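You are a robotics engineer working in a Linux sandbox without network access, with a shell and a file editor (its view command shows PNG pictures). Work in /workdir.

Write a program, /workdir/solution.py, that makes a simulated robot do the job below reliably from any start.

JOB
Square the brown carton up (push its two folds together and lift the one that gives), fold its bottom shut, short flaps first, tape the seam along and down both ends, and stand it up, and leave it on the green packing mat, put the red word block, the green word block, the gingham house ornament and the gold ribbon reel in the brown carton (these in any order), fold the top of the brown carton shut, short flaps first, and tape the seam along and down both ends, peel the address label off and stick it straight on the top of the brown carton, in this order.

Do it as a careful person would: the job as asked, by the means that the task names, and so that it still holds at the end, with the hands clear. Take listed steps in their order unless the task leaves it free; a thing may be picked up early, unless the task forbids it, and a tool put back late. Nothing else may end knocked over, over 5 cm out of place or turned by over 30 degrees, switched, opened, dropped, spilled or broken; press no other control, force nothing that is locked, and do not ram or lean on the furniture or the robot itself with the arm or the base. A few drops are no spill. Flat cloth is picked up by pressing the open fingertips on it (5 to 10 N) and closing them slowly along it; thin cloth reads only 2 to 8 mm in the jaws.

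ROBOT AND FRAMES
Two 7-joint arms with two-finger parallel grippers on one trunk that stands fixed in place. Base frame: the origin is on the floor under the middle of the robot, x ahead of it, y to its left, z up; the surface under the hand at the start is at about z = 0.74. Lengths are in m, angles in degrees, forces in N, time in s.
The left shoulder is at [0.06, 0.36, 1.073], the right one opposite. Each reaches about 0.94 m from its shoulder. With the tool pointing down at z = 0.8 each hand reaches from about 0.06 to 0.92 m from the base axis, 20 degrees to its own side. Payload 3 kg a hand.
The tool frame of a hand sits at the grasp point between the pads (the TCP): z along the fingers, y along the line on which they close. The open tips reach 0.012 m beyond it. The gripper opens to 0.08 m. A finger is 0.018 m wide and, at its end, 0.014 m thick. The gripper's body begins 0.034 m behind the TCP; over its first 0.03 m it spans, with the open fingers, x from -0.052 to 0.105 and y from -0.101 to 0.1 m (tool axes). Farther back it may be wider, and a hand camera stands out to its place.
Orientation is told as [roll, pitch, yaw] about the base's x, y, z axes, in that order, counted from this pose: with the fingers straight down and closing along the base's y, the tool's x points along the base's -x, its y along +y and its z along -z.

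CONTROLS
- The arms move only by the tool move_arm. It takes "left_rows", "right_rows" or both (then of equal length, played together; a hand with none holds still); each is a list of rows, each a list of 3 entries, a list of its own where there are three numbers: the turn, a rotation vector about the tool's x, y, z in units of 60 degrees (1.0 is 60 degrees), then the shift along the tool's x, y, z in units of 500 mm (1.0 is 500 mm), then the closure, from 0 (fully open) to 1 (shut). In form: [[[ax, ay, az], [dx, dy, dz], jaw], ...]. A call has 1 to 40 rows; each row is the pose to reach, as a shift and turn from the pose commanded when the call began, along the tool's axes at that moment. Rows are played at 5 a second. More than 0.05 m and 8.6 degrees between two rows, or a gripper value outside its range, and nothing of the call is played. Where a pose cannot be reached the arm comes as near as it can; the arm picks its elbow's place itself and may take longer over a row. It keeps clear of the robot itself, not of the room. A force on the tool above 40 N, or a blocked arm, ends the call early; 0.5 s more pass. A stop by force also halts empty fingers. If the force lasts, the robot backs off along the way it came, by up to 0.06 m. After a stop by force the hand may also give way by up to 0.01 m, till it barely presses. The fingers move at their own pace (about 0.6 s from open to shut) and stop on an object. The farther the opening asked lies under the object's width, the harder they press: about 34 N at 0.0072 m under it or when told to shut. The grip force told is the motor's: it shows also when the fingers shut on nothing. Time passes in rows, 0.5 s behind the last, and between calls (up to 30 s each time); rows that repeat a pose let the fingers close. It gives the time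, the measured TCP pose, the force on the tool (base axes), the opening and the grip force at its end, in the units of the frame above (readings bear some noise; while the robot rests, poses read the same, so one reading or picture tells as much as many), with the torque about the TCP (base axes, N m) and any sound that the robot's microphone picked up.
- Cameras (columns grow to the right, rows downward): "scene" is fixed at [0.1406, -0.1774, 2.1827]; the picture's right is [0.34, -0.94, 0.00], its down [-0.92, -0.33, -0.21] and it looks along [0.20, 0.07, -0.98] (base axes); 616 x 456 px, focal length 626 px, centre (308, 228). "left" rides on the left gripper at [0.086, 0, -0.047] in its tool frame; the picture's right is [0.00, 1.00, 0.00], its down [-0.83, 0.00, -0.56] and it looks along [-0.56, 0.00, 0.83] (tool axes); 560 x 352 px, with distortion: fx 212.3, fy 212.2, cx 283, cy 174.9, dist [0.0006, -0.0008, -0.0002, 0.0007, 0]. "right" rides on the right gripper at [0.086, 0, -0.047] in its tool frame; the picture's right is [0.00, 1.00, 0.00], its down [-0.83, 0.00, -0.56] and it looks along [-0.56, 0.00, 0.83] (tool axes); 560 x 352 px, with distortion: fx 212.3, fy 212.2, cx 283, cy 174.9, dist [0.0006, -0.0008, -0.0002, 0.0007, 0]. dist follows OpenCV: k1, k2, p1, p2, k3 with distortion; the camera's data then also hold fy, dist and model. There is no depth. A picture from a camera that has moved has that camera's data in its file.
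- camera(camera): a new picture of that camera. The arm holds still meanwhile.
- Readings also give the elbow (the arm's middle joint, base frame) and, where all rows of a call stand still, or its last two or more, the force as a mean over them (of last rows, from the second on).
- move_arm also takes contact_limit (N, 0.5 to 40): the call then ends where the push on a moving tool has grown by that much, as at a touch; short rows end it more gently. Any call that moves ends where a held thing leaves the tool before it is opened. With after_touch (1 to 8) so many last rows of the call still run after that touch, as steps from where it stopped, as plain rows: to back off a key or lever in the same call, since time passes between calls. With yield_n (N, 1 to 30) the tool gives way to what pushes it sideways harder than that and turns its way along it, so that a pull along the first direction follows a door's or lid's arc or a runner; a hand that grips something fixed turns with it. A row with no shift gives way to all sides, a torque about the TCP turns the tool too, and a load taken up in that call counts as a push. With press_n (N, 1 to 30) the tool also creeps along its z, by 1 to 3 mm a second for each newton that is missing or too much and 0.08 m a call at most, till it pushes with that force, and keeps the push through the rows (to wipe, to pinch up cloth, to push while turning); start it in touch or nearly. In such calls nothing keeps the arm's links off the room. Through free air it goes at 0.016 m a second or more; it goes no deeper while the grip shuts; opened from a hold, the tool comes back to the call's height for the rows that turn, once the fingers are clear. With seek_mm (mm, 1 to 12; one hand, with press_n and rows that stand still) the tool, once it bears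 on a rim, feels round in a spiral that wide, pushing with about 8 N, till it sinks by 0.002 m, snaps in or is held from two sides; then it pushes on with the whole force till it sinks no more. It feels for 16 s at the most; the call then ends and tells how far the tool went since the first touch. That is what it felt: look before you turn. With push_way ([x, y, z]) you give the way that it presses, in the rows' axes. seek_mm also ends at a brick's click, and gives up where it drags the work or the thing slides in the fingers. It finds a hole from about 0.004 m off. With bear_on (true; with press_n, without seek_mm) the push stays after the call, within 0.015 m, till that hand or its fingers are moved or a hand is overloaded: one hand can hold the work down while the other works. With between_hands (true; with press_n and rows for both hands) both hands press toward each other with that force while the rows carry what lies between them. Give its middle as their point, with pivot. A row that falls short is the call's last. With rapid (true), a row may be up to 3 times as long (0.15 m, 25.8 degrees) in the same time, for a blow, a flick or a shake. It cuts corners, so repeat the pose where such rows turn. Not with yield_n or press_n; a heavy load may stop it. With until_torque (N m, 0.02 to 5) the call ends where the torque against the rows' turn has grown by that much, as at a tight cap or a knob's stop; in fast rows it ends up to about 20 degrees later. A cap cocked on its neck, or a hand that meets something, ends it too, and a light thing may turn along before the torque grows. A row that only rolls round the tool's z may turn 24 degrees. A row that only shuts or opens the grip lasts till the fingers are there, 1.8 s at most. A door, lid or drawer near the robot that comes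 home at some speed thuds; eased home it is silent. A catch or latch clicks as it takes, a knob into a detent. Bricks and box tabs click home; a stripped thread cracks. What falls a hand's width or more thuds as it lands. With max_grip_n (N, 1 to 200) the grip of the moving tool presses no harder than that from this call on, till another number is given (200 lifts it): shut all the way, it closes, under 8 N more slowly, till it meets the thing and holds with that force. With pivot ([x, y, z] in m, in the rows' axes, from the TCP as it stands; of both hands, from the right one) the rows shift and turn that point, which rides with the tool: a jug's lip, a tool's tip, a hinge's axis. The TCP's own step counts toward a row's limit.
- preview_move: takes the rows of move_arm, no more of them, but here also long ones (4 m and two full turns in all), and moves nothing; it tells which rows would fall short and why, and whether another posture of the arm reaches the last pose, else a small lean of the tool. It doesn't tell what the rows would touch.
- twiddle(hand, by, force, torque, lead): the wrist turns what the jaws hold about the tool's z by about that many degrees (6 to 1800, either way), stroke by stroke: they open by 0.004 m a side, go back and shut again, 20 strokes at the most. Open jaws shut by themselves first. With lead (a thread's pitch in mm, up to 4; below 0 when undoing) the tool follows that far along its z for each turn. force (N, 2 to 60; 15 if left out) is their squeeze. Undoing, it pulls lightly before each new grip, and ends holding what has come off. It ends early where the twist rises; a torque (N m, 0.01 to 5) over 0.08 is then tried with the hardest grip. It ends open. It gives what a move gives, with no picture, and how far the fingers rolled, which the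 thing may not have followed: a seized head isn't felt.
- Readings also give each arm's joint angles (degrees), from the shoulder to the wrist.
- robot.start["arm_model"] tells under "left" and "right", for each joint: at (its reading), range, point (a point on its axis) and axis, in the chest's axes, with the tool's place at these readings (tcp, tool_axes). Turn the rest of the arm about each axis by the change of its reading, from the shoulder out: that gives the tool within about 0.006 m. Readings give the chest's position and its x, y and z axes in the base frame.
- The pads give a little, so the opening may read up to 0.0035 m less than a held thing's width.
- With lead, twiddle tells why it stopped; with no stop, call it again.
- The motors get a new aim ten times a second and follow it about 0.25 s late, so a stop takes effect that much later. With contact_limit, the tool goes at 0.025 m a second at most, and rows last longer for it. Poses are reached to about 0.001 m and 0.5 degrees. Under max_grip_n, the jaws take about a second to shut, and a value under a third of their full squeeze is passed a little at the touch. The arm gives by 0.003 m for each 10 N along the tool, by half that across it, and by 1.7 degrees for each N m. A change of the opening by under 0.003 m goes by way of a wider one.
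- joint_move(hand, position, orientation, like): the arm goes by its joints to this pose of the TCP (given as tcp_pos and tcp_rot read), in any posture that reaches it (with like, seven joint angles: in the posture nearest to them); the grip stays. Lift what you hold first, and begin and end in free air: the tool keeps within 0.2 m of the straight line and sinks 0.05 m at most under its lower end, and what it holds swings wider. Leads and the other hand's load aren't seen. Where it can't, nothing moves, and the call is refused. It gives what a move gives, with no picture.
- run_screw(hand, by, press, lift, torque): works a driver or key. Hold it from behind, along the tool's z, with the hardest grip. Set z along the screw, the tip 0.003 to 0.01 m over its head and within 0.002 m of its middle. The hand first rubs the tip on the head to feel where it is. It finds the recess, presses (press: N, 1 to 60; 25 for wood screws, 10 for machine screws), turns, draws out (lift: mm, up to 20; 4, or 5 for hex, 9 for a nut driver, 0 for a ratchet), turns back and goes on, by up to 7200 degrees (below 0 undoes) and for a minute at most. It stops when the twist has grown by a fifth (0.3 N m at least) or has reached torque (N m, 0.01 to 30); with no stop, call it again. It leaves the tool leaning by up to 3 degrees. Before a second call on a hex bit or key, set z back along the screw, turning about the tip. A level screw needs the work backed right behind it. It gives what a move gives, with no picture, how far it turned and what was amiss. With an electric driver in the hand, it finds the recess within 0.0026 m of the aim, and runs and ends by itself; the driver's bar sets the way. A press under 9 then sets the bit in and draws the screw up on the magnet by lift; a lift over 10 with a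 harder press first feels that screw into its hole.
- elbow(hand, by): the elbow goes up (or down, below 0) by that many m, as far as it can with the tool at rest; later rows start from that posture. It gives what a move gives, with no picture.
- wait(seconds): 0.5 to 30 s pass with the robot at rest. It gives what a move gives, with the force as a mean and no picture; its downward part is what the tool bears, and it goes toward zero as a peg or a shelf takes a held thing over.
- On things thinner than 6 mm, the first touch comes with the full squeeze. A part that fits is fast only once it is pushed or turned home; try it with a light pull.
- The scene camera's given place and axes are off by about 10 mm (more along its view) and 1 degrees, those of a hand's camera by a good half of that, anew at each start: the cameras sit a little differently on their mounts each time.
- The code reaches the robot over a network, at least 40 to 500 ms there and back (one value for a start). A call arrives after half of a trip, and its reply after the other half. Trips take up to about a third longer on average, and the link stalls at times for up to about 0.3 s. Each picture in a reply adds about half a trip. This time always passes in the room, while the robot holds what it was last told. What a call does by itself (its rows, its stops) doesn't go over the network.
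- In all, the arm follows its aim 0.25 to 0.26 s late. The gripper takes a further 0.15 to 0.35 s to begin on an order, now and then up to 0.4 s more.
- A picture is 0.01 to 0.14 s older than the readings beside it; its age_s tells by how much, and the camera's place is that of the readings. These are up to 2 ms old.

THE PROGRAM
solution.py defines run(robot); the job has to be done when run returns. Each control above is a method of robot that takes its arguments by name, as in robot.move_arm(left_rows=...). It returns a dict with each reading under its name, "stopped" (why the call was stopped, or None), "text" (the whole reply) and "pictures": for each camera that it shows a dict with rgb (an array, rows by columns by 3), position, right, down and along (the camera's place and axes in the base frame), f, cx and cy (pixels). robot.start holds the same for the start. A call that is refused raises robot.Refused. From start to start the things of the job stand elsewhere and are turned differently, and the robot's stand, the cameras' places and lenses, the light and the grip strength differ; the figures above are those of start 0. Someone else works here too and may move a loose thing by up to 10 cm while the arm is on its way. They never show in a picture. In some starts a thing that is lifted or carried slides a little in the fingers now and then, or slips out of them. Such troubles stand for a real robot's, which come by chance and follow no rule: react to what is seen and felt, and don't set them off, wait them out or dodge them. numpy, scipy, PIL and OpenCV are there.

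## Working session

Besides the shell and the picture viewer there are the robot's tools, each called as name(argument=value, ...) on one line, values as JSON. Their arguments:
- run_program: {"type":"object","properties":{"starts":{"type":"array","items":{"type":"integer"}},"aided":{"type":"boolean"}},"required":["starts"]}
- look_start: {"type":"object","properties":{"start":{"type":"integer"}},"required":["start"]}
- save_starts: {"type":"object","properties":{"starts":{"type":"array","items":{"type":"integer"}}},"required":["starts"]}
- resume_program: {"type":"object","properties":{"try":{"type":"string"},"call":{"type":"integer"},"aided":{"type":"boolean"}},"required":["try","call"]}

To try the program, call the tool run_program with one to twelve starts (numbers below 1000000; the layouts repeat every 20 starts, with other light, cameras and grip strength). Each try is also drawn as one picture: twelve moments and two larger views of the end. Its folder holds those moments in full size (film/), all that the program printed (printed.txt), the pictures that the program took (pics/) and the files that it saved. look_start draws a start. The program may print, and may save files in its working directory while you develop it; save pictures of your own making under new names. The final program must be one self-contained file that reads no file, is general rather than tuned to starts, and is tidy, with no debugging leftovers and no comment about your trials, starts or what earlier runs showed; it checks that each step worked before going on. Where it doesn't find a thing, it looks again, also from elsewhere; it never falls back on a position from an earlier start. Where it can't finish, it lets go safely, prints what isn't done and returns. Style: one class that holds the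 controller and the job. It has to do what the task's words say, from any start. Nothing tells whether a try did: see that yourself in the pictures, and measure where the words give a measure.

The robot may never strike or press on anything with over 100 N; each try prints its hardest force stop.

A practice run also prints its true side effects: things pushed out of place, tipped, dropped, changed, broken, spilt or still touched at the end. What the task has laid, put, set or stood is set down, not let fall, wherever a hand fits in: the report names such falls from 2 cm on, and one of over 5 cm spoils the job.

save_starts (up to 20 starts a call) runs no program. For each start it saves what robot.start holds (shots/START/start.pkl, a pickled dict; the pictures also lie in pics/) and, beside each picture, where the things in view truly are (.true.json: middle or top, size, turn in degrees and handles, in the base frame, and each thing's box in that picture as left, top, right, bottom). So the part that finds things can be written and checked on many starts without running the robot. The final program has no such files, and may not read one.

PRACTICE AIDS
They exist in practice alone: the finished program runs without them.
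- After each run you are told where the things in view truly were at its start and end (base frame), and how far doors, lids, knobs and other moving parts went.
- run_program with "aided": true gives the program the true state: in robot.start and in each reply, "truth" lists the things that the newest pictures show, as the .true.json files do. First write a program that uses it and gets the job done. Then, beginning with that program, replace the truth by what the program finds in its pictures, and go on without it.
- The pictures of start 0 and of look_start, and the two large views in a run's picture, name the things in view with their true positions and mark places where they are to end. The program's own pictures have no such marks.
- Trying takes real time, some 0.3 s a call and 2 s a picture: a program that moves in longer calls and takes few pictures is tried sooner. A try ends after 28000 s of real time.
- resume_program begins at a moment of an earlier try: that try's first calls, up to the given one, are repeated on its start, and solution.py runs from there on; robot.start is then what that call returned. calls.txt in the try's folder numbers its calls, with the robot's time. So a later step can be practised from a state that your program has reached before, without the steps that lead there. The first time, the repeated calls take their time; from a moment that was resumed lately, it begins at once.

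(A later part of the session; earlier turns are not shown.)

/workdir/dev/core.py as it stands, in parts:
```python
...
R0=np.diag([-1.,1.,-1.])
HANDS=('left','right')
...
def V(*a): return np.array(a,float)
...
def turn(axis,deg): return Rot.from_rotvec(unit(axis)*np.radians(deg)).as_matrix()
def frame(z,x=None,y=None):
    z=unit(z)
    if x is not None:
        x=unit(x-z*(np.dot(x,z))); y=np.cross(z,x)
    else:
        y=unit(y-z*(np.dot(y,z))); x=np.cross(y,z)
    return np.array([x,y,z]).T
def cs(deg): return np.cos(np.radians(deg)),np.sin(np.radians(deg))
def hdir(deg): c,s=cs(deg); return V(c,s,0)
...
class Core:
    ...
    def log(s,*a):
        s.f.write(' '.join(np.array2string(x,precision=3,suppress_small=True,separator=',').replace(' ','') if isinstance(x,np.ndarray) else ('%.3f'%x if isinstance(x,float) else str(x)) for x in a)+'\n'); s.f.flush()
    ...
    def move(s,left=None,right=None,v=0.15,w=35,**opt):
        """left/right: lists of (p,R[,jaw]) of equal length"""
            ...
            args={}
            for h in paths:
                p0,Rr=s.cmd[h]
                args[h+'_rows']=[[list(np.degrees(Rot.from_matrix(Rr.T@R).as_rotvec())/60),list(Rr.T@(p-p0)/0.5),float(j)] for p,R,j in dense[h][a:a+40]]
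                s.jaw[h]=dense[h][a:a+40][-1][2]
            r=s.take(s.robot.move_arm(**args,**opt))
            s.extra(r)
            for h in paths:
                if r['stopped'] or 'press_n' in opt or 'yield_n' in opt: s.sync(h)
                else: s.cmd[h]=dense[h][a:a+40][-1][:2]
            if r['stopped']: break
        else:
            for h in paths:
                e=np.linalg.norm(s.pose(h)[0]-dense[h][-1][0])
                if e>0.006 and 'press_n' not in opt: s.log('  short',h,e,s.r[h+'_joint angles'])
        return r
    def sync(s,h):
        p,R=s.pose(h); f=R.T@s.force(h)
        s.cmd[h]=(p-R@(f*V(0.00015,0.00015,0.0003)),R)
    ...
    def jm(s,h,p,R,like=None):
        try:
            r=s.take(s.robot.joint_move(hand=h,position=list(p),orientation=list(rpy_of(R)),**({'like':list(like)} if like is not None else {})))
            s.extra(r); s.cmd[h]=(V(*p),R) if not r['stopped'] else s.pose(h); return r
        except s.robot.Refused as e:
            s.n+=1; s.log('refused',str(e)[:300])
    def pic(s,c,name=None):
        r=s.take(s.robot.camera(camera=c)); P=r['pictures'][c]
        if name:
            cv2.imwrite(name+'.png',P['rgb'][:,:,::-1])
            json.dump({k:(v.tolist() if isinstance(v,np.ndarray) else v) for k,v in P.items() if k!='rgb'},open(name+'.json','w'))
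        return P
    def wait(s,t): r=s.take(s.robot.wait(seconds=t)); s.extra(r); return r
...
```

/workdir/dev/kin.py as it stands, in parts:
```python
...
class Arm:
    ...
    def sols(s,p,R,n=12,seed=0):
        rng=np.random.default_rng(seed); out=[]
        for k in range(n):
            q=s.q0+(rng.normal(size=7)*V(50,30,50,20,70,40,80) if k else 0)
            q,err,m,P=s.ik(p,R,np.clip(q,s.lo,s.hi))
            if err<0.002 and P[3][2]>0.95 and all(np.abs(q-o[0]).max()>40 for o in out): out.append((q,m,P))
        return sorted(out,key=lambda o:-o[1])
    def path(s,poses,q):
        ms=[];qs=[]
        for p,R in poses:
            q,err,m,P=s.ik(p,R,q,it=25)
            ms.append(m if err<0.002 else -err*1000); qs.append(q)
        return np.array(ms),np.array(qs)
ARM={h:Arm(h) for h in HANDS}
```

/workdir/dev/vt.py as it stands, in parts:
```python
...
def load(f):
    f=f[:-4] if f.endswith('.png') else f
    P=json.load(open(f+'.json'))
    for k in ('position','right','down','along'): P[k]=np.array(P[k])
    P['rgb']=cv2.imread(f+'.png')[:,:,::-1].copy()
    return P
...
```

```bash
cd /workdir; cat dev/kin.py; cat dev/vt.py; cat dev/mk.sh dev/last.sh dev/m; for f in dev/e3.py dev/e4.py dev/e5.py; do echo "#### $f"; cat $f; done
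```

```text
import numpy as np, pickle, sys
sys.path.insert(0,'/workdir/dev')
from core import *
AM=pickle.load(open('/workdir/shots/0/start.pkl','rb'))['arm_model']
CH=V(0,0,1.0729)
def rod(a,t):
    K=np.array([[0,-a[2],a[1]],[a[2],0,-a[0]],[-a[1],a[0],0]]); return np.eye(3)+np.sin(t)*K+(1-np.cos(t))*K@K
class Arm:
    def __init__(s,h):
        m=AM[h]; s.q0=np.array(m['at']); s.lo,s.hi=np.array(m['range']).T
        s.P=np.array(m['point'])+CH; s.A=np.array([unit(a) for a in m['axis']]); s.t=np.array(m['tcp'])+CH; s.R=Rot.from_matrix(np.array(m['tool_axes']).T).as_matrix()
    def fk(s,q):
        R=np.eye(3); t=np.zeros(3); P=[];A=[]
        for i in range(7):
            P.append(R@s.P[i]+t); A.append(R@s.A[i])
            Ri=rod(s.A[i],np.radians(q[i]-s.q0[i])); t=t+R@(s.P[i]-Ri@s.P[i]); R=R@Ri
        return R@s.t+t,R@s.R,np.array(P),np.array(A)
    def ik(s,p,R,q,it=60,null=0.3):
        q=np.array(q,float); mid=(s.lo+s.hi)/2; half=(s.hi-s.lo)/2
        for k in range(it):
            t,Rr,P,A=s.fk(q)
            e=np.r_[p-t,0.3*Rot.from_matrix(R@Rr.T).as_rotvec()]
            J=np.vstack([np.cross(A,t-P).T,0.3*A.T])
            Ji=J.T@np.linalg.inv(J@J.T+1e-4*np.eye(6))
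            g=-((q-mid)/half)**5*(null if k<it-8 else 0)
            dq=Ji@e+(np.eye(7)-Ji@J)@g
            dq*=min(1,0.3/(np.abs(dq).max()+1e-9))
            q=np.clip(q+np.degrees(dq),s.lo,s.hi)
        t,Rr,P,A=s.fk(q)
        err=np.linalg.norm(p-t)+0.3*np.linalg.norm(Rot.from_matrix(R@Rr.T).as_rotvec())
        return q,err,np.minimum(q-s.lo,s.hi-q).min(),P
    def sols(s,p,R,n=12,seed=0):
        rng=np.random.default_rng(seed); out=[]
        for k in range(n):
            q=s.q0+(rng.normal(size=7)*V(50,30,50,20,70,40,80) if k else 0)
            q,err,m,P=s.ik(p,R,np.clip(q,s.lo,s.hi))
            if err<0.002 and P[3][2]>0.95 and all(np.abs(q-o[0]).max()>40 for o in out): out.append((q,m,P))
        return sorted(out,key=lambda o:-o[1])
    def path(s,poses,q):
        ms=[];qs=[]
        for p,R in poses:
            q,err,m,P=s.ik(p,R,q,it=25)
            ms.append(m if err<0.002 else -err*1000); qs.append(q)
        return np.array(ms),np.array(qs)
ARM={h:Arm(h) for h in HANDS}
import numpy as np, cv2, json, sys
sys.path.insert(0,'/workdir/dev')
from core import *
def load(f):
    f=f[:-4] if f.endswith('.png') else f
    P=json.load(open(f+'.json'))
    for k in ('position','right','down','along'): P[k]=np.array(P[k])
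    P['rgb']=cv2.imread(f+'.png')[:,:,::-1].copy()
    return P
def proj(P,pts):
    d=np.asarray(pts,float)-P['position']
    z=d@P['along']; z=np.where(z>1e-3,z,1e-3)
    return np.stack([P['cx']+P['f']*(d@P['right'])/z,P['cy']+P.get('fy',P['f'])*(d@P['down'])/z],-1)
def ray(P,u,v):
    return unit(P['along']+P['right']*(u-P['cx'])/P['f']+P['down']*(v-P['cy'])/P.get('fy',P['f']))
def hit(P,u,v,o,n):
    d=ray(P,u,v); return P['position']+d*((np.array(o)-P['position'])@n)/(d@n)
def ortho(P,o,ex,ey,xr,yr,sc=3000,grid=0.02):
    xs=np.arange(xr[0],xr[1],1/sc); ys=np.arange(yr[1],yr[0],-1/sc)
    G=np.array(o)+xs[None,:,None]*np.array(ex)+ys[:,None,None]*np.array(ey)
    uv=proj(P,G).astype(np.float32)
    im=cv2.remap(P['rgb'][:,:,::-1],uv[...,0],uv[...,1],cv2.INTER_CUBIC)
    if grid:
        ov=im.copy()
        for x in np.arange(np.ceil(xr[0]/grid),xr[1]/grid)*grid:
            c=int(round((x-xr[0])*sc)); cv2.line(ov,(c,0),(c,len(ys)),(255,255,0),1); cv2.putText(im,'%d'%round(x*1000),(c+1,10),0,0.35,(0,255,255),1);cv2.putText(ov,'%d'%round(x*1000),(c+1,10),0,0.35,(0,255,255),1)
        for y in np.arange(np.ceil(yr[0]/grid),yr[1]/grid)*grid:
            r=int(round((yr[1]-y)*sc)); cv2.line(ov,(0,r),(len(xs),r),(255,255,0),1); cv2.putText(im,'%d'%round(y*1000),(0,r-1),0,0.35,(0,255,255),1);cv2.putText(ov,'%d'%round(y*1000),(0,r-1),0,0.35,(0,255,255),1)
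        im=cv2.addWeighted(im,0.7,ov,0.3,0)
    return im
def tile(ims,cols,out):
    H=max(i.shape[0] for i in ims); W=max(i.shape[1] for i in ims)
    rows=(len(ims)+cols-1)//cols
    M=np.zeros((rows*H,cols*W,3),np.uint8)
    for k,im in enumerate(ims): M[k//cols*H:k//cols*H+im.shape[0],k%cols*W:k%cols*W+im.shape[1]]=im
    cv2.imwrite(out,M)
#!/bin/bash
# mk.sh file... : core + files -> solution.py
cd /workdir; cat dev/core.py "$@" > solution.py; python3 -m py_compile solution.py
#!/bin/bash
d=$(ls -d /workdir/runs/* | sort | tail -1); rm -f /workdir/last; ln -s $d /workdir/last; echo $d; cut -c1-${1:-220} $d/log.txt
#!/bin/bash
# m cols scale files(relative to last run) -> view/a.png
cd /workdir/last; rm -f /workdir/view/a.png; python3 /workdir/dev/mont.py /workdir/view/a.png $@
#### dev/e3.py
def run(robot):
    c=Core(robot); c.wait(0.5)
    a,b,u=c.cartonT(); u[2]=0; u=unit(u); v=np.cross(Z,u)
    def TH(): return c.T['brown carton left wall']['now']
    def st(tag='',t=0.5):
        r=c.wait(t)
        c.log('#%d'%c.n,tag,c.pose('right')[0],V(*r['left_mean force']),V(*r['right_mean force']),c.T['brown carton left wall']['pivot'],TH())
    p,R=c.cmd['right']; d=u*0.5+Z*0.86
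    c.move(right=(p+d*0.005,R)); st()
    pl,Rl=c.cmd['left']; tip=pl+Rl@V(-0.009,0,0.012)
    R2=turn(v,-17)@Rl
    c.log(Rl[:,2],R2[:,2])
    c.move(left=(tip+Z*0.002-R2@V(-0.009,0,0.012),R2),w=10); st()
    def step(dth,tilt=0):
        th=TH(); p,R=c.cmd['right']; tip=p+R@V(0.009,0,0.012)
        r0=u*cs(th)[0]+Z*cs(th)[1]; r1=u*cs(th+dth)[0]+Z*cs(th+dth)[1]
        f=V(*c.r['right_mean force'])@r0
        tip=tip+0.153*(r1-r0)+r1*(f-12)*0.0003
        R=turn(v,tilt)@R
        c.move(right=(tip-R@V(0.009,0,0.012),R),v=0.04); st()
    for i in range(3): step(5)
    pl,Rl=c.cmd['left']
    c.move(left=[(pl-u*0.01+Z*0.003,Rl),(pl-u*0.12+Z*0.1,Rl),(pl-u*0.3+Z*0.2,Rl)],v=0.1); st('left off')
    for i in range(11): step(5)
    p,R=c.cmd['right']
    c.move(right=(p+Z*0.1,R),v=0.05); st('',2)
    c.pic('scene','s0')
#### dev/e4.py
def run(robot):
    c=Core(robot)
    g=c.T['red tape gun']; h=V(*g['handles'][0])
    gx=hdir(g['yaw']); gy=np.cross(Z,gx); gam=25; grip=0.045
    R=frame(-Z*cs(gam)[0]+gx*cs(gam)[1],x=-gx); p=h+gx*grip
    G=np.array([gx,gy,Z]).T
    c.move(right=[(p+Z*0.1,R,0.3),(p,R)],v=0.2)
    c.log('w',c.grip('right',1.0),c.r['right_grip_force'])
    RG=R.T@G; PG=R.T@(h-p)+RG@V(0.225,-0.033,0)
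    c.move(right=[(p+Z*0.2,R)],v=0.08)
    r=c.wait(1); c.log(r['right_mean force'],r['right_ft_torque'],c.now.get('red tape gun'))
    def gp(roller,t,lean):
        cc,s=cs(lean); gx=-(Z*cc+t*s); gz=np.cross(Z,t); gy=np.cross(gz,gx)
        R=np.array([gx,gy,gz]).T@RG.T
        return roller-R@PG,R
    c.jm('right',*gp(V(0.56,-0.3,0.86),Y,30),like=[20,-10,-10,150,130,30,20]); c.log(c.r['right_joint angles'])
    c.pic('scene','s0')
    r=c.wait(1); c.log(r['right_mean force'],r['right_ft_torque'],c.now.get('red tape gun'))
    c.move(right=gp(V(0.56,-0.3,0.775),Y,30))
    c.move(right=gp(V(0.56,-0.3,0.755),Y,30),contact_limit=3); c.state('touch')
    c.move(right=(c.cmd['right'][0]-Z*0.001,c.cmd['right'][1]))
    z=c.cmd['right'][0][2]-gp(V(0,0,0),Y,30)[0][2]; c.log('roller z',z)
    for y in (-0.295,-0.29,-0.28,-0.26,-0.23,-0.2):
        c.move(right=gp(V(0.56,y,z),Y,30),v=0.04); r=c.wait(0.5); c.log(y,V(*r['right_mean force']),r['right_ft_torque'],r['right_grip_width'],c.T['brown carton left wall']['pivot'])
    c.look('left',(0.68,-0.12,0.92),(0.56,-0.24,0.77),(0,-1,0),'l0')
    c.log([k for k in c.now])
#### dev/e5.py
def run(robot):
    c=Core(robot); c.wait(0.5)
    gam=25; gx=X; gy=Y
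    R=frame(-Z*cs(gam)[0]+gx*cs(gam)[1],x=-gx)
    RG=R.T; PG=RG@V(0.225-0.045,-0.033,0)
    def gp(roller,t,lean):
        cc,s=cs(lean); gx=-(Z*cc+t*s); gz=np.cross(Z,t); gy=np.cross(gz,gx)
        R=np.array([gx,gy,gz]).T@RG.T
        return roller-R@PG,R
    def st(tag):
        r=c.wait(0.5); c.log('#%d'%c.n,tag,V(*r['right_mean force']),r['right_ft_torque'],r['right_grip_width'],c.T['brown carton left wall']['pivot'],[k for k in c.now if 'tape' in k])
    cam=V(0.66,-0.08,0.87)
    for rt in ((1,0,0),(1,-1,0),(-1,1,0),(-1,0,0)):
        if c.look('left',cam,(0.56,-0.24,0.78),rt,'l0'): break
    z=0.774
    for l in (15,0,-15,-30,-45,-55,-62):
        c.move(right=[gp(V(0.56,-0.2,z),Y,ll) for ll in (l+8,l)],w=20); st(l)
        if l in (0,-45,-55,-62): c.pic('left','l_%d'%-l)
    c.move(right=gp(V(0.56,-0.19,z+0.02),Y,-62),v=0.03); st('up'); c.pic('left','l_u1')
    c.move(right=gp(V(0.56,-0.17,z+0.06),Y,-62),v=0.03); st('up'); c.pic('left','l_u2')
```

View /workdir/start0/pics/000_scene.png

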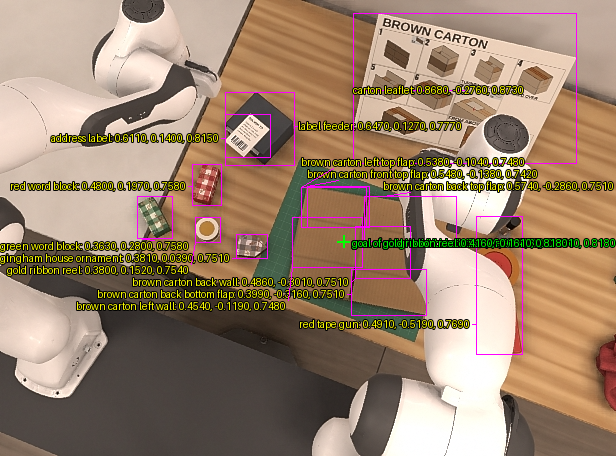

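```bash
cd /workdir; python3 - <<'E'
import json,glob
f=sorted(glob.glob('shots/0/pics/*scene*.true.json'))[0]
T=json.load(open(f))
if isinstance(T,dict): print(T.keys()); T=T.get('things',T)
for t in T: print({k:v for k,v in t.items() if k!='box'})
E
ls runs/010_start0 runs/010_start0/film; tail -5 runs/010_start0/calls.txt; cat runs/010_start0/log.txt; cat dev/e2.py
```

```text
dict_keys(['time_s', 'things'])
{'name': 'green packing mat', 'top': [0.466, -0.185, 0.74], 'size': [0.4, 0.32], 'yaw': -90.0}
{'name': 'red word block', 'centre': [0.48, 0.197, 0.758], 'size': [0.085, 0.04, 0.036], 'yaw': 6.0, 'tilt': 0, 'foot_top_z': [0.74, 0.776]}
{'name': 'brown carton inside', 'top': [0.416, -0.161, 0.818], 'size': [0.208, 0.138], 'yaw': -80.0}
{'name': 'green word block', 'centre': [0.363, 0.28, 0.758], 'size': [0.085, 0.04, 0.036], 'yaw': -130.0, 'tilt': 0, 'foot_top_z': [0.74, 0.776]}
{'name': 'gingham house ornament', 'centre': [0.381, 0.039, 0.751], 'size': [0.05, 0.068, 0.022], 'yaw': -166.0, 'tilt': 0, 'foot_top_z': [0.74, 0.762]}
{'name': 'gold ribbon reel', 'centre': [0.38, 0.152, 0.754], 'size': [0.054, 0.054, 0.028], 'yaw': 53.0, 'tilt': 0, 'foot_top_z': [0.74, 0.768]}
{'name': 'address label', 'centre': [0.611, 0.14, 0.815], 'size': [0.06, 0.09, 0.0], 'yaw': -110.0, 'tilt': 0, 'foot_top_z': [0.814, 0.816]}
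{'name': 'label feeder', 'centre': [0.647, 0.127, 0.777], 'size': [0.12, 0.118, 0.075], 'yaw': -110.0, 'tilt': 0, 'foot_top_z': [0.74, 0.815]}
{'name': 'brown carton back top flap', 'centre': [0.574, -0.286, 0.751], 'handles': [[0.603, -0.28, 0.751]], 'moves': 'turns', 'axis': [-0.17, 0.99, 0.0], 'pivot': [0.536, -0.292, 0.751], 'now': 0.0, 'shut_open': [90.0, 0.0]}
{'name': 'brown carton back wall', 'centre': [0.486, -0.301, 0.751], 'moves': 'turns', 'axis': [-0.99, -0.17, 0.0], 'pivot': [0.505, -0.409, 0.749], 'now': 178.0, 'shut_open': [90.0, 0.0]}
{'name': 'red tape gun', 'centre': [0.491, -0.519, 0.769], 'size': [0.307, 0.125, 0.058], 'yaw': 24.0, 'tilt': 0, 'foot_top_z': [0.74, 0.798], 'handles': [[0.413, -0.573, 0.769]]}
{'name': 'brown carton back bottom flap', 'centre': [0.399, -0.316, 0.751], 'handles': [[0.375, -0.356, 0.751]], 'moves': 'turns', 'axis': [0.17, -0.99, 0.0], 'pivot': [0.436, -0.31, 0.751], 'now': 0.0, 'shut_open': [90.0, 0.0]}
{'name': 'brown carton front top flap', 'centre': [0.548, -0.138, 0.742], 'handles': [[0.577, -0.133, 0.742]], 'moves': 'turns', 'axis': [0.17, -0.99, 0.0], 'pivot': [0.51, -0.145, 0.742], 'now': 0.0, 'shut_open': [90.0, 0.0]}
{'name': 'carton leaflet', 'centre': [0.868, -0.276, 0.873], 'size': [0.42, 0.193, 0.265], 'yaw': -83.0, 'tilt': 0, 'foot_top_z': [0.74, 1.005]}
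{'name': 'brown carton left top flap', 'centre': [0.538, -0.104, 0.748], 'handles': [[0.567, -0.099, 0.748]], 'moves': 'turns', 'axis': [-0.17, 0.98, -0.03], 'pivot': [0.5, -0.111, 0.748], 'now': 0.0, 'shut_open': [90.0, 0.0]}
{'name': 'brown carton left wall', 'centre': [0.454, -0.119, 0.748], 'moves': 'turns', 'axis': [-0.99, -0.17, 0.0], 'pivot': [0.467, -0.193, 0.749], 'now': 2.0, 'shut_open': [90.0, 0.0]}
runs/010_start0:
calls.txt
film
film.png
log.txt
pics
printed.txt
s0.json
s0.png
solution.py
truth.jsonl

runs/010_start0/film:
00_86s.png
01_91s.png
02_96s.png
03_102s.png
04_108s.png
05_115s.png
06_121s.png
07_128s.png
08_136s.png
09_145s.png
10_145s.png
11_146s.png
99 137.0 s move_arm
100 138.4 s wait
101 142.1 s move_arm
102 144.9 s wait
103 145.5 s camera
#3  [0.475,-0.322,0.884] [-1.17,12.71,-1.53] [1.04,-9.35,12.43] [0.459, -0.091, 0.875] 60.300
[0.008,-0.163,-0.987] [0.03,-0.444,-0.896]
#5  [0.475,-0.322,0.884] [-3.12,11.21,3.2] [0.81,-8.85,12.98] [0.459, -0.091, 0.879] 61.800
#7  [0.474,-0.309,0.89] [-2.56,11.01,3.57] [1.26,-7.91,13.43] [0.458, -0.079, 0.886] 67.200
#9  [0.473,-0.297,0.895] [-2.49,10.53,3.25] [1.33,-5.81,11.47] [0.457, -0.066, 0.891] 72.500
#11  [0.472,-0.284,0.9] [-2.09,9.37,3.27] [0.21,-4.84,13.25] [0.456, -0.053, 0.895] 78.100
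  short left 0.006 [-122.6, 36.5, 117.1, 161.8, -8.7, 35.3, -79.1]
#13 left off [0.472,-0.284,0.899] [-0.09,0.16,0.01] [0.55,-4.02,12.11] [0.455, -0.053, 0.889] 76.100
#15  [0.471,-0.27,0.902] [-0.33,0.01,-0.03] [1.54,-2.97,12.22] [0.454, -0.039, 0.892] 81.600
#17  [0.47,-0.256,0.904] [0.05,0.02,-0.28] [-0.45,-2.55,13.31] [0.453, -0.025, 0.893] 86.900
#19  [0.469,-0.241,0.904] [0.09,0.04,-0.05] [1.67,-1.01,9.51] [0.452, -0.011, 0.894] 92.400
#21  [0.467,-0.228,0.903] [0.23,0.01,0.29] [3.21,0.1,11.59] [0.451, 0.003, 0.892] 97.400
  short right 0.006 [15.0, -2.2, 3.5, 151.2, 20.4, 30.0, 86.8]
#23  [0.467,-0.214,0.901] [-0.02,-0.06,-0.35] [-2.43,1.86,15.35] [0.45, 0.017, 0.89] 103.000
  short right 0.007 [15.9, -1.2, 4.5, 150.7, 20.6, 29.2, 88.3]
#25  [0.465,-0.2,0.898] [0.15,-0.03,-0.06] [-1.04,2.43,12.1] [0.448, 0.03, 0.886] 108.300
  short right 0.007 [16.7, -0.1, 5.4, 150.3, 21.1, 28.1, 89.2]
#27  [0.464,-0.188,0.893] [0.15,-0.2,0.21] [0.1,4.63,14.58] [0.447, 0.042, 0.881] 113.300
  short right 0.008 [17.5, 1.7, 6.2, 149.6, 21.2, 26.8, 90.6]
#29  [0.464,-0.176,0.886] [-0.26,-0.36,-0.19] [-0.93,3.43,8.72] [0.447, 0.055, 0.873] 120.200
  short right 0.009 [18.2, 3.5, 6.9, 149.2, 21.5, 25.2, 91.5]
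#31  [0.462,-0.166,0.876] [-0.09,-0.2,-0.07] [0.44,1.63,3.74] [0.445, 0.064, 0.863] 126.900
  short right 0.008 [18.8, 5.8, 7.4, 148.5, 21.8, 23.6, 92.1]
#33  [0.463,-0.158,0.866] [0.15,-0.36,0.05] [-0.68,0.92,1.85] [0.445, 0.073, 0.853] 133.300
#35  [0.464,-0.153,0.862] [-0.26,-0.28,0.16] [-1.88,-7.62,19.08] [0.446, 0.078, 0.849] 135.000
  short right 0.009 [18.6, -7.2, 7.1, 147.2, 16.8, 37.5, 98.3]
#37  [0.46,-0.152,0.954] [-0.05,0.03,-0.1] [0.06,-0.07,-0.05] [0.452, -0.006, 0.894] 90.300
def run(robot):
    c=Core(robot)
    c.move(left=(V(0.45,0.40,1.05),R0),right=(V(0.45,-0.55,1.05),R0),v=0.24)
    c.pic('scene'); c.state()
    a,b,u=c.cartonT()
    mid=b+u*0.038; mid[2]=0.74
    R=frame(-Z,y=-u)
    c.move(right=[(mid+Z*0.2,R),(mid+Z*0.035,R)],v=0.24)
    c.move(right=(mid+Z*0.01,R),contact_limit=5); c.state('touch')
    z=c.pose('right')[0][2]
    c.move(right=(V(0.46,-0.195,z),turn(Z,-3)@R0),v=0.05,w=10,press_n=5); c.state('dragged')
    c.move(right=[(V(0.46,-0.195,0.9),R0),(V(0.5,-0.45,0.93),R0)],v=0.24); c.state()
    a,b,u=c.cartonT(); c.log(a,b,u)
    u[2]=0; v=np.cross(Z,u); o=b-0.04*u; o[2]=0.74
    def P(a,b,z): return o+a*u+b*v+z*Z
    def tool(inward,t,s): # tilted outward by t, camera outward (s=-1) or inward
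        cc,ss=cs(t); return frame(inward*ss-Z*cc,x=s*inward)
    def tcp(tip,R,s): return tip-R@V(s*0.009,0,0.012)
    RL=tool(u,10,-1); RR=tool(-u,10,1)
    c.move(left=(tcp(P(-0.125,0,0.15),RL,-1),RL,0.8),right=(tcp(P(0.27,0,0.15),RR,1),RR,0.8),v=0.24,w=40)
    c.log(c.r['left_joint angles'],c.r['right_joint angles'])
    c.move(left=(tcp(P(-0.125,0,0.006),RL,-1),RL),right=(tcp(P(0.27,0,0.006),RR,1),RR)); c.state('down')
    c.move(left=(tcp(P(-0.104,0,0.006),RL,-1),RL),v=0.05); c.state('left in')
    c.move(right=(tcp(P(0.24,0,0.006),RR,1),RR),contact_limit=3); c.state('right in')
    c.pic('scene','s0')
    a,b,_=c.cartonT(); c.log(a,b)
    L,W=0.218,0.147
    tip0=c.pose('right')[0]+RR@V(0.009,0,0.012)
    def tip(th):
        cc,ss=cs(th); return tip0+u*W*(cc-1)+Z*W*ss
    for th0,th1 in ((0,10),(10,20),(20,30)):
        d=c.pose('right')[0]-tcp(tip(th0),RR,1)
        c.move(right=[(tcp(tip(t),RR,1)+d,RR) for t in np.linspace(th0,th1,6)[1:]],v=0.03,press_n=3,push_way=list(RR.T@-u)); c.state('lift %d'%th1)
    c.pic('scene','s1')
```

```bash
cd /workdir; cat > dev/k1.py <<'E'
from kin import *
print(ARM['left'].lo,ARM['left'].hi)
u=-Y
for tau,s in ((30,-1),(40,-1)):
  for cx,cy in ((0.47,-0.09),(0.57,-0.09),(0.47,-0.23),(0.57,-0.23)):
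    for h,inw in (('left',u),('right',-u)):
        def pose(phi):
            c,sn=cs(tau); R=turn(Y,phi)@frame(inw*sn-Z*c,x=s*inw)
            return V(cx,cy,0.87)-inw*0.125,R
        out=[]
        for q,m,P in ARM[h].sols(*pose(0),n=6)[:2]:
            a,qa=ARM[h].path([pose(p) for p in range(0,76,15)],q); b,qb=ARM[h].path([pose(-p) for p in range(15,76,15)],q)
            print(tau,cx,cy,h,np.round(np.r_[b[::-1],a]).astype(int),np.round(q).astype(int))
E
cd dev; python3 k1.py
```

```text
[-164.  -99. -164.    6. -164.  -33. -209.] [164.  99. 164. 174. 164. 179. 119.]
30 0.47 -0.09 left [-165  -54   12   33   37   38   44   51   60   59   52] [  77   18  -41  136   78   35 -118]
30 0.47 -0.09 left [-165  -54   12   27   38   36   41   49   58   62   54] [  11   15   27  138   60   20 -110]
30 0.47 -0.09 right [-151 -180  -89   14   22   25   32   41   50   60   59] [  17    4   -3  149   60   34 -129]
30 0.47 -0.09 right [-202  -24   15   23   22   24   31   39   36   31   25] [ 100  -56 -104  150  -54   30  -48]
30 0.57 -0.09 left [-175  -24   19   45   51   55   62   60   54   46   37] [  66   30  -40  119   74   46 -116]
30 0.57 -0.09 left [-471 -272  -83   10   36   51   59   63   56   47   37] [  0  27  30 123  36  23 -96]
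30 0.57 -0.09 right [-87   3  24  32  39  45  53  62  55  48  41] [  62   27  -54  129   71   55 -132]
30 0.57 -0.09 right [-87   4  -5  24  38  42  51  61  63  54  44] [   1   16   10  132   49   37 -121]
30 0.47 -0.23 left [-75   1  19  38  43  54  59  66  61  54  46] [  65   26  -17  120   70   28 -101]
30 0.47 -0.23 left [ 6 10 22 40 36 49 41 39 38 37 35] [-17  51  59 122 -54  18 -15]
30 0.47 -0.23 right [-205 -159  -53   18   20   25   33   43   53   63   57] [   6    4  -13  149   48   43 -137]
30 0.47 -0.23 right [-48   9  22  18  19  24  33  42  39  32  27] [  79  -55 -101  149  -43   40  -73]
30 0.57 -0.23 left [-90   2  24  41  52  63  60  54  46  36  22] [ 59  36 -21 104  65  37 -98]
30 0.57 -0.23 left [-182 -131    0   17   35   54   57   51   44   34   21] [ 12  38  31 109  17  21 -71]
30 0.57 -0.23 right [-10 -85 -17  26  37  43  52  63  62  52  42] [  -8   16    1  131   43   46 -131]
30 0.57 -0.23 right [-58   8  26  33  36  41  39  35  29  24  18] [  97  -59 -106  131  -40   44  -73]
40 0.47 -0.09 left [-183  -69   10   31   35   38   42   48   56   61   55] [  80   20  -47  137   92   45 -131]
40 0.47 -0.09 left [-183  -68   11   16   37   37   41   46   54   61   57] [   8   15   27  137   79   26 -129]
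40 0.47 -0.09 right [ -89 -142  -47   17   23   26   32   40   48   56   61] [  16    6   -6  148   70   43 -140]
40 0.47 -0.09 right [-115 -122  -32   12   21   23   29   37   37   32   27] [  98  -60 -106  151  -46   26  -60]
40 0.57 -0.09 left [-111  -12   19   40   50   54   60   61   55   49   43] [  67   32  -44  120   87   54 -126]
40 0.57 -0.09 left [-111  -11   16   24   41   51   57   64   57   50   42] [  -5   28   35  123   54   25 -114]
40 0.57 -0.09 right [-31  -5  -5  25  39  44  51  60  64  56  48] [   0   18    8  130   60   44 -132]
40 0.57 -0.09 right [-64 -35   7  25  36  37  35  33  29  24  20] [ 110  -63 -109  133  -37   32  -66]
40 0.47 -0.23 left [-137  -55    9   28   53   54   57   62   63   57   51] [  67   26  -21  120   90   33 -119]
40 0.47 -0.23 left [-137  -55    9   27   39   45   55   60   61   55   48] [  12   30   38  122   67   12 -112]
40 0.47 -0.23 right [-171 -129  -26   18   23   28   35   43   52   61   58] [   4    7  -16  146   55   53 -146]
40 0.47 -0.23 right [15 13 16 15 19 25 32 41 39 33 28] [  79  -57 -103  149  -31   39  -85]
40 0.57 -0.23 left [-162  -30   17   42   60   63   60   56   50   43   34] [  59   36  -23  105   82   41 -113]
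40 0.57 -0.23 left [-362 -201  -49   10   31   50   58   53   47   40   32] [  6  40  38 110  37  16 -92]
40 0.57 -0.23 right [-14 -90   1  26  40  46  54  63  62  53  44] [  -9   18    0  128   51   55 -138]
40 0.57 -0.23 right [11 19 29 31 36 40 39 35 30 25 20] [  96  -61 -108  131  -28   43  -84]
```

```bash
cd /workdir; cat > dev/lib.py <<'E'
class Dev(Core):
    def st(c,tag='',t=0.5,show=True):
        r=c.wait(t)
        c.fm={h:V(*r[h+'_mean force']) for h in HANDS}
        if show: c.log('#%d'%c.n,tag,'L',c.fm['left'],'R',c.fm['right'],c.angles())
    def angles(c):
        return ' '.join('%s=%d'%(''.join(w[0] for w in k.split()[2:]),t['now']) for k,t in sorted(c.now.items()) if 'now' in t)
    def dump(c,key='carton'):
        for k,t in sorted(c.now.items()):
            if key in k and 'leaflet' not in k: c.log('  ',k.replace('brown carton ',''),*[V(*t[q]) if isinstance(t[q],list) else t[q] for q in ('pivot','top','axis','now','yaw') if q in t])
    def roll(c,C,u,a,b,phi0,phi1,C1,tau=38,sq=0.003):
        """C: centre of the walls; contact at offset a (along v) and b (up); turn about -u"""
        v=np.cross(Z,u); off=v*a+Z*b
        def hand(h,C,rot,out):
            inw=u if h=='left' else -u
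            cc,sn=cs(tau); T=turn(-u,rot); R=T@turn(-u,phi0)@frame(inw*sn-Z*cc,x=-inw)
            return C+T@off-inw*(0.1125+out)-R@V(-0.009,0,0.012),R,0.5
        def both(*st,**opt): return c.move(left=[hand('left',*s) for s in st],right=[hand('right',*s) for s in st],**opt)
        both((C+Z*0.15,0,0.03),v=0.24,w=40); both((C,0,0.015)); c.log(c.r['left_joint angles'],c.r['right_joint angles'])
        both((C,0,-sq),v=0.03); c.st('squeezed')
        d=phi1-phi0; zt=0.74+0.16
        Cm=lambda k: V(*(C+(C1-C)*k)[:2],zt)
        both((Cm(0),0,-sq),v=0.1); c.st('lifted')
        both(*[(Cm(k),d*k,-sq) for k in np.linspace(0,1,19)[1:]],w=25); c.st('turned'); c.log(c.r['left_joint angles'],c.r['right_joint angles'])
        both((C1+Z*0.008,d,-sq),v=0.08); c.st('low')
        both((C1-Z*0.008,d,-sq),contact_limit=2.5); c.st('down')
        z=c.cmd['left'][0][2]-hand('left',C1,d,-sq)[0][2]; c.log('dz',z)
        both((C1+Z*z,d,0.02),v=0.04); both((C1+Z*0.15,d,0.04))
E
cat > dev/e6.py <<'E'
def run(robot):
    c=Dev(robot); c.wait(0.5)
    c.move(right=(V(0.46,-0.3,1.05),R0),left=(V(0.46,0.1,1.05),turn(Z,-90)@R0),v=0.24)
    c.pic('scene'); c.dump()
    u=hdir(-86); C=V(0.4597,-0.1157,0.818)
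    c.move(right=(V(0.46,-0.3,1.05),turn(Z,90)@R0))
    c.roll(C,u,-0.02,0.045,-30,60,V(0.48,-0.16,0.74+0.125))
    c.pic('scene','s0'); c.dump(); c.log(c.angles())
E
dev/mk.sh dev/lib.py dev/e6.py
```

```text
(no output)
```

resume_program(try="runs/010_start0", call=103, aided=true)

```text
start 0: the program ran to its end; ended at 181 s after 19 calls; force stops 0; side effects: none; picture: runs/013_start0/film.png
truly, at the start (base frame, m): green packing mat top [0.466, -0.185, 0.74], turned -90.0 degrees; red word block middle [0.48, 0.197, 0.758], turned 6.0 degrees; brown carton inside top [0.416, -0.161, 0.818], turned -80.0 degrees; green word block middle [0.363, 0.28, 0.758], turned -130.0 degrees; gingham house ornament middle [0.381, 0.039, 0.751], turned -166.0 degrees; gold ribbon reel middle [0.38, 0.152, 0.754], turned 53.0 degrees; address label middle [0.611, 0.14, 0.815], turned -110.0 degrees; label feeder middle [0.647, 0.127, 0.777], turned -110.0 degrees; brown carton back top flap middle [0.574, -0.286, 0.751], turned to 0.0 degrees (shut 90.0, open 0.0); brown carton back wall middle [0.486, -0.301, 0.751], turned to 178.0 degrees (shut 90.0, open 0.0); red tape gun middle [0.491, -0.519, 0.769], turned 24.0 degrees; brown carton back bottom flap middle [0.399, -0.316, 0.751], turned to 0.0 degrees (shut 90.0, open 0.0); brown carton front top flap middle [0.548, -0.138, 0.742], turned to 0.0 degrees (shut 90.0, open 0.0); carton leaflet middle [0.868, -0.276, 0.873], turned -83.0 degrees; brown carton left top flap middle [0.538, -0.104, 0.748], turned to 0.0 degrees (shut 90.0, open 0.0); brown carton left wall middle [0.454, -0.119, 0.748], turned to 2.0 degrees (shut 90.0, open 0.0)
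truly, at the end (base frame, m): brown carton middle [0.46, -0.117, 0.742], turned -86.0 degrees; red word block middle [0.48, 0.197, 0.758], turned 6.0 degrees; green word block middle [0.363, 0.28, 0.758], turned -130.0 degrees; gingham house ornament middle [0.381, 0.039, 0.751], turned -166.0 degrees; gold ribbon reel middle [0.38, 0.152, 0.754], turned 53.0 degrees; address label middle [0.611, 0.14, 0.815], turned -110.0 degrees; brown carton back top flap middle [0.549, -0.111, 0.895], turned to 0.2 degrees (shut 90.0, open 0.0); brown carton back wall middle [0.46, -0.117, 0.895], turned to 90.3 degrees (shut 90.0, open 0.0); brown carton left top flap middle [0.537, 0.001, 0.819], turned to 0.0 degrees (shut 90.0, open 0.0); brown carton right top flap middle [0.553, -0.222, 0.818], turned to -0.0 degrees (shut 90.0, open 0.0); brown carton back bottom flap middle [0.372, -0.124, 0.895], turned to 0.0 degrees (shut 90.0, open 0.0); brown carton left wall middle [0.452, -0.006, 0.819], turned to 89.7 degrees (shut 90.0, open 0.0); brown carton right wall middle [0.468, -0.229, 0.819], turned to 89.7 degrees (shut 90.0, open 0.0); brown carton left bottom flap middle [0.367, -0.012, 0.819], turned to 0.0 degrees (shut 90.0, open 0.0); brown carton right bottom flap middle [0.384, -0.235, 0.818], turned to -0.0 degrees (shut 90.0, open 0.0); red tape gun middle [0.492, -0.521, 0.769], turned 24.0 degrees
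truly, parts that move: brown carton back top flap turns from 90 (shut) to 0 (open) degrees: 0 at the start, 0 to 0.2 on the way, 0.2 at the end; brown carton back wall turns from 90 (shut) to 0 (open) degrees: 178 at the start, 45 to 178 on the way, 90.3 at the end; brown carton back bottom flap turns from 90 (shut) to 0 (open) degrees: 0 at the start, 0 to 0 on the way, 0 at the end; brown carton front top flap turns from 90 (shut) to 0 (open) degrees: 0 at the start, 0 to 0.1 on the way, 0.1 at the end; brown carton left top flap turns from 90 (shut) to 0 (open) degrees: 0 at the start, 0 to 0 on the way, 0 at the end; brown carton left wall turns from 90 (shut) to 0 (open) degrees: 2 at the start, 2 to 135 on the way, 89.7 at the end; brown carton left bottom flap turns from 90 (shut) to 0 (open) degrees: 0 at the start, 0 to 0 on the way, 0 at the end; brown carton right bottom flap turns from 90 (shut) to 0 (open) degrees: -0 at the start, -0 to -0 on the way, -0 at the end
```

```bash
cd /workdir; dev/last.sh
```

```text
/workdir/runs/013_start0
   brown carton -86.000
   back bottom flap [0.409,-0.12,0.895] [0.07,-1.,0.] 0.000
   back top flap [0.511,-0.112,0.895] [-0.07,1.,0.] 0.000
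   back wall [0.468,-0.226,0.893] [-1.,-0.07,0.] 89.700
   front bottom flap [0.41,-0.121,0.742] [-0.07,1.,0.] 0.100
   left bottom flap [0.405,-0.008,0.819] [0.,0.01,1.] 0.000
   left top flap [0.499,-0.001,0.819] [0.,-0.01,-1.] 0.000
   left wall [0.452,-0.006,0.894] [-1.,-0.07,0.] 90.300
   right bottom flap [0.422,-0.231,0.819] [0.,-0.01,-1.] -0.000
   right top flap [0.515,-0.224,0.819] [0.,0.01,1.] -0.000
  #6  left hand out of reach, approached as far as the arm can: row 4 (row 4: joint 6 at its end (1 is at the shoulder); short by 0.021 m and 0.0 degrees)
  short left 0.068 [-26.8, 18.8, 64.2, 160.5, -1.4, -33.3, -66.2]
  short right 0.050 [80.1, -45.7, -87.5, 169.7, 7.4, -3.2, -125.4]
[-26.8, 18.8, 64.2, 160.5, -1.4, -33.3, -66.2] [80.1, -45.7, -87.5, 169.7, 7.4, -3.2, -125.4]
  short left 0.069 [-21.0, 19.0, 62.1, 158.5, 2.9, -33.0, -67.2]
  short right 0.051 [83.4, -45.2, -87.5, 169.8, 8.3, -5.7, -123.7]
#8 squeezed L [0.06,-0.06,-0.3] R [-0.01,-0.08,0.] bbf=0 btf=0 bw=89 fbf=0 ftf=0 lbf=0 ltf=0 lw=90 rbf=0 rtf=0
  short left 0.069 [-83.1, 13.0, 122.0, 159.0, -8.8, -17.2, -52.1]
  short right 0.049 [62.4, -45.5, -62.7, 170.1, 7.3, 8.6, -112.4]
#10 lifted L [0.26,0.12,-0.1] R [-0.22,-0.25,-0.22] bbf=0 btf=0 bw=89 fbf=0 ftf=0 lbf=0 ltf=0 lw=90 rbf=0 rtf=0
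  short left 0.069 [-32.5, 58.1, 70.5, 105.0, 12.8, 66.4, -37.1]
  short right 0.049 [128.7, -46.3, -123.9, 100.9, 9.2, 100.5, -61.3]
#12 turned L [0.01,-0.06,-0.06] R [0.13,-0.15,0.09] bbf=0 btf=0 bw=89 ftf=0 lbf=0 ltf=0 lw=90 rbf=0 rtf=0
[-32.6, 58.0, 70.6, 105.1, 12.7, 66.3, -37.1] [128.7, -46.2, -123.8, 100.9, 9.2, 100.4, -61.4]
  short left 0.069 [-31.5, 59.7, 68.5, 105.3, 11.8, 64.9, -38.7]
  short right 0.049 [130.6, -48.1, -126.2, 100.9, 8.1, 98.5, -62.6]
#14 low L [-0.13,-0.04,0.16] R [0.12,-0.06,0.05] bbf=0 btf=0 bw=89 fbf=0 ftf=0 lbf=0 ltf=0 lw=90 rbf=0 rtf=0
  short left 0.069 [-30.6, 60.8, 67.1, 105.0, 11.2, 64.2, -39.7]
  short right 0.050 [131.0, -49.7, -126.9, 100.8, 6.9, 97.4, -63.0]
#16 down L [0.26,-0.21,-0.05] R [-0.04,0.11,-0.17] bbf=0 btf=0 bw=90 fbf=0 ftf=0 lbf=0 ltf=0 lw=89 rbf=0 rtf=0
dz -0.008
  short left 0.069 [-33.9, 59.6, 67.6, 107.4, 11.4, 65.1, -40.8]
  short right 0.049 [129.4, -50.2, -127.2, 99.6, 5.4, 99.3, -63.8]
  short left 0.065 [-43.4, 49.5, 80.3, 105.8, 17.9, 75.4, -32.7]
  short right 0.049 [123.6, -38.5, -120.3, 93.3, 14.5, 114.7, -59.0]
   brown carton -86.000
   back bottom flap [0.41,-0.121,0.895] [0.07,-1.,0.] 0.000
   back top flap [0.511,-0.114,0.895] [-0.07,1.,0.] 0.200
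   back wall [0.468,-0.227,0.893] [-1.,-0.07,0.] 90.300
   left bottom flap [0.405,-0.009,0.819] [0.,-0.01,1.] 0.000
   left top flap [0.499,-0.002,0.819] [0.,0.01,-1.] 0.000
   left wall [0.452,-0.008,0.894] [-1.,-0.07,0.] 89.700
   right bottom flap [0.422,-0.232,0.818] [0.,0.01,-1.] -0.000
   right top flap [0.515,-0.225,0.818] [0.,-0.01,1.] -0.000
   right wall [0.468,-0.227,0.743] [-1.,-0.07,0.] 89.700
bbf=0 btf=0 bw=90 lbf=0 ltf=0 lw=89 rbf=0 rtf=0 rw=89
```

```bash
cd /workdir; python3 - <<'E'
s=open('dev/core.py').read()
s=s.replace("""                if r['stopped'] or 'press_n' in opt or 'yield_n' in opt: s.sync(h)
                else: s.cmd[h]=dense[h][a:a+40][-1][:2]
""","""                if r['stopped'] or 'press_n' in opt or 'yield_n' in opt or 'out of reach' in r['text']: s.sync(h)
                else: s.cmd[h]=dense[h][a:a+40][-1][:2]
            if 'out of reach' in r['text']:
                s.log('  q',*[s.r[h+'_joint angles'] for h in paths]); raise RuntimeError('out of reach')
""")
s=s.replace("if e>0.006 and","if e>0.012 and")
open('dev/core.py','w').write(s)
s=open('dev/lib.py').read()
s=s.replace("""        both((C+Z*0.15,0,0.03),v=0.24,w=40); both((C,0,0.015))""","""        pre={h:hand(h,C+Z*0.17,-phi0,0.05) for h in HANDS}
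        for h,q in (('left',[8,15,27,137,79,26,-129]),('right',[4,7,-6,146,60,48,-140])): c.jm(h,*pre[h][:2],like=q)
        both((C+Z*0.03,0,0.04),(C,0,0.015),v=0.15)""")
s=s.replace("both((C1+Z*0.15,d,0.04))","both((C1+Z*(z+0.05),d,0.06),(C1+Z*0.2,-phi0,0.1))")
s=s.replace("""            return C+T@off-inw""","""            return C+T@off-inw""")
open('dev/lib.py','w').write(s)
E
cat > dev/e6.py <<'E'
def run(robot):
    c=Dev(robot); c.wait(0.5)
    c.move(right=(V(0.5,-0.3,1.02),c.cmd['right'][1]),v=0.24)
    u=hdir(-86); C=V(0.4597,-0.1157,0.818)
    c.roll(C,u,-0.02,0.045,-25,65,V(0.48,-0.16,0.74+0.125))
    c.pic('scene','s0'); c.dump(); c.log(c.angles())
E
dev/mk.sh dev/lib.py dev/e6.py
```

```text
(no output)
```

resume_program(try="runs/010_start0", call=103, aided=true)

```text
start 0: the program ran to its end; ended at 186 s after 18 calls; force stops 0; side effects: none; picture: runs/014_start0/film.png
truly, at the start (base frame, m): green packing mat top [0.466, -0.185, 0.74], turned -90.0 degrees; red word block middle [0.48, 0.197, 0.758], turned 6.0 degrees; brown carton inside top [0.416, -0.161, 0.818], turned -80.0 degrees; green word block middle [0.363, 0.28, 0.758], turned -130.0 degrees; gingham house ornament middle [0.381, 0.039, 0.751], turned -166.0 degrees; gold ribbon reel middle [0.38, 0.152, 0.754], turned 53.0 degrees; address label middle [0.611, 0.14, 0.815], turned -110.0 degrees; label feeder middle [0.647, 0.127, 0.777], turned -110.0 degrees; brown carton back top flap middle [0.574, -0.286, 0.751], turned to 0.0 degrees (shut 90.0, open 0.0); brown carton back wall middle [0.486, -0.301, 0.751], turned to 178.0 degrees (shut 90.0, open 0.0); red tape gun middle [0.491, -0.519, 0.769], turned 24.0 degrees; brown carton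 back bottom flap middle [0.399, -0.316, 0.751], turned to 0.0 degrees (shut 90.0, open 0.0); brown carton front top flap middle [0.548, -0.138, 0.742], turned to 0.0 degrees (shut 90.0, open 0.0); carton leaflet middle [0.868, -0.276, 0.873], turned -83.0 degrees; brown carton left top flap middle [0.538, -0.104, 0.748], turned to 0.0 degrees (shut 90.0, open 0.0); brown carton left wall middle [0.454, -0.119, 0.748], turned to 2.0 degrees (shut 90.0, open 0.0)
truly, at the end (base frame, m): brown carton middle [0.406, -0.163, 0.866], turned -86.0 degrees; red word block middle [0.48, 0.197, 0.758], turned 6.0 degrees; brown carton inside top [0.483, -0.158, 0.911], turned -86.0 degrees; green word block middle [0.363, 0.28, 0.758], turned -130.0 degrees; gingham house ornament middle [0.381, 0.039, 0.751], turned -166.0 degrees; gold ribbon reel middle [0.38, 0.152, 0.754], turned 53.0 degrees; address label middle [0.611, 0.14, 0.815], turned -110.0 degrees; brown carton left bottom flap middle [0.475, -0.046, 0.951], turned to 0.0 degrees (shut 90.0, open 0.0); brown carton right bottom flap middle [0.49, -0.27, 0.951], turned to -0.0 degrees (shut 90.0, open 0.0); brown carton left wall middle [0.475, -0.046, 0.866], turned to 90.0 degrees (shut 90.0, open 0.0); brown carton right wall middle [0.49, -0.27, 0.866], turned to 90.0 degrees (shut 90.0, open 0.0); brown carton front bottom flap middle [0.406, -0.163, 0.955], turned to 0.1 degrees (shut 90.0, open 0.0); brown carton back bottom flap middle [0.559, -0.153, 0.955], turned to 0.0 degrees (shut 90.0, open 0.0); brown carton back wall middle [0.559, -0.153, 0.866], turned to 90.0 degrees (shut 90.0, open 0.0); brown carton left top flap middle [0.475, -0.046, 0.782], turned to 0.0 degrees (shut 90.0, open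 0.0); brown carton right top flap middle [0.49, -0.27, 0.782], turned to -0.0 degrees (shut 90.0, open 0.0)
truly, parts that move: brown carton back top flap turns from 90 (shut) to 0 (open) degrees: 0 at the start, -0.1 to 0 on the way, -0.1 at the end; brown carton back wall turns from 90 (shut) to 0 (open) degrees: 178 at the start, 88 to 178 on the way, 90 at the end; brown carton back bottom flap turns from 90 (shut) to 0 (open) degrees: 0 at the start, 0 to 0 on the way, 0 at the end; brown carton front top flap turns from 90 (shut) to 0 (open) degrees: 0 at the start, 0 to 0.2 on the way, 0.2 at the end; brown carton left top flap turns from 90 (shut) to 0 (open) degrees: 0 at the start, 0 to 0 on the way, 0 at the end; brown carton left wall turns from 90 (shut) to 0 (open) degrees: 2 at the start, 2 to 92 on the way, 90 at the end; brown carton left bottom flap turns from 90 (shut) to 0 (open) degrees: 0 at the start, 0 to 0 on the way, 0 at the end; brown carton front bottom flap turns from 90 (shut) to 0 (open) degrees: 0.1 at the start, 0.1 to 0.1 on the way, 0.1 at the end
```

```bash
cd /workdir; dev/last.sh
```

```text
/workdir/runs/014_start0
[23.7, 12.4, 19.2, 138.3, 150.2, 15.1, -201.9] [9.3, 0.5, -1.9, 157.0, 96.2, 36.9, -184.1]
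#7 squeezed L [-1.23,9.38,1.43] R [0.49,-9.75,-0.21] bbf=0 btf=0 bw=89 fbf=0 ftf=0 lbf=0 ltf=0 lw=90
#9 lifted L [-1.32,12.36,-0.81] R [1.28,-12.58,-0.12] bbf=0 btf=0 bw=88 fbf=0 ftf=0 lbf=0 ltf=0 lw=92
#11 turned L [-0.71,9.43,-0.4] R [0.83,-9.04,-0.65] bbf=0 btf=0 bw=88 fbf=0 ftf=0 lbf=0 ltf=0 lw=91
[14.8, 38.7, 9.5, 97.7, 55.8, 87.4, -64.0] [-2.3, 37.9, -3.4, 95.9, 33.2, 111.1, -83.3]
#13 low L [-0.43,9.1,-0.13] R [0.42,-9.13,-0.56] bbf=0 btf=0 bw=88 fbf=0 ftf=0 lbf=0 ltf=0 lw=91
  #14 stopped in row 1 (left hand): changed by as much as was asked 
#15 down L [-0.22,0.34,0.07] R [0.11,-0.49,0.09] bbf=0 btf=0 bw=90 fbf=0 ftf=0 lbf=0 ltf=0 lw=90
dz 0.003
   brown carton -86.000
   back bottom flap [0.559,-0.153,0.917] [0.07,-1.,0.] 0.000
   back wall [0.565,-0.263,0.866] [0.,0.,1.] 90.000
   front bottom flap [0.406,-0.163,0.917] [-0.07,1.,0.] 0.100
   inside [0.483,-0.158,0.911] -86.000
   left bottom flap [0.475,-0.046,0.913] [1.,0.07,0.] 0.000
   left top flap [0.475,-0.046,0.82] [-1.,-0.07,0.] 0.000
   left wall [0.55,-0.043,0.866] [0.,0.,1.] 90.000
   right bottom flap [0.49,-0.27,0.913] [-1.,-0.07,0.] -0.000
   right top flap [0.49,-0.27,0.82] [1.,0.07,0.] -0.000
   right wall [0.415,-0.273,0.866] [0.,0.,1.] 90.000
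bbf=0 bw=90 fbf=0 lbf=0 ltf=0 lw=90 rbf=0 rtf=0 rw=90
```

```bash
cd /workdir; ls last/film; dev/m 2 1 s0.png film/$(ls last/film | tail -1); tail -2 last/calls.txt
```

```text
00_145s.png
01_145s.png
02_145s.png
03_154s.png
04_162s.png
05_162s.png
06_172s.png
07_172s.png
08_185s.png
09_185s.png
10_185s.png
11_186s.png
120 184.9 s move_arm
121 185.2 s camera
```

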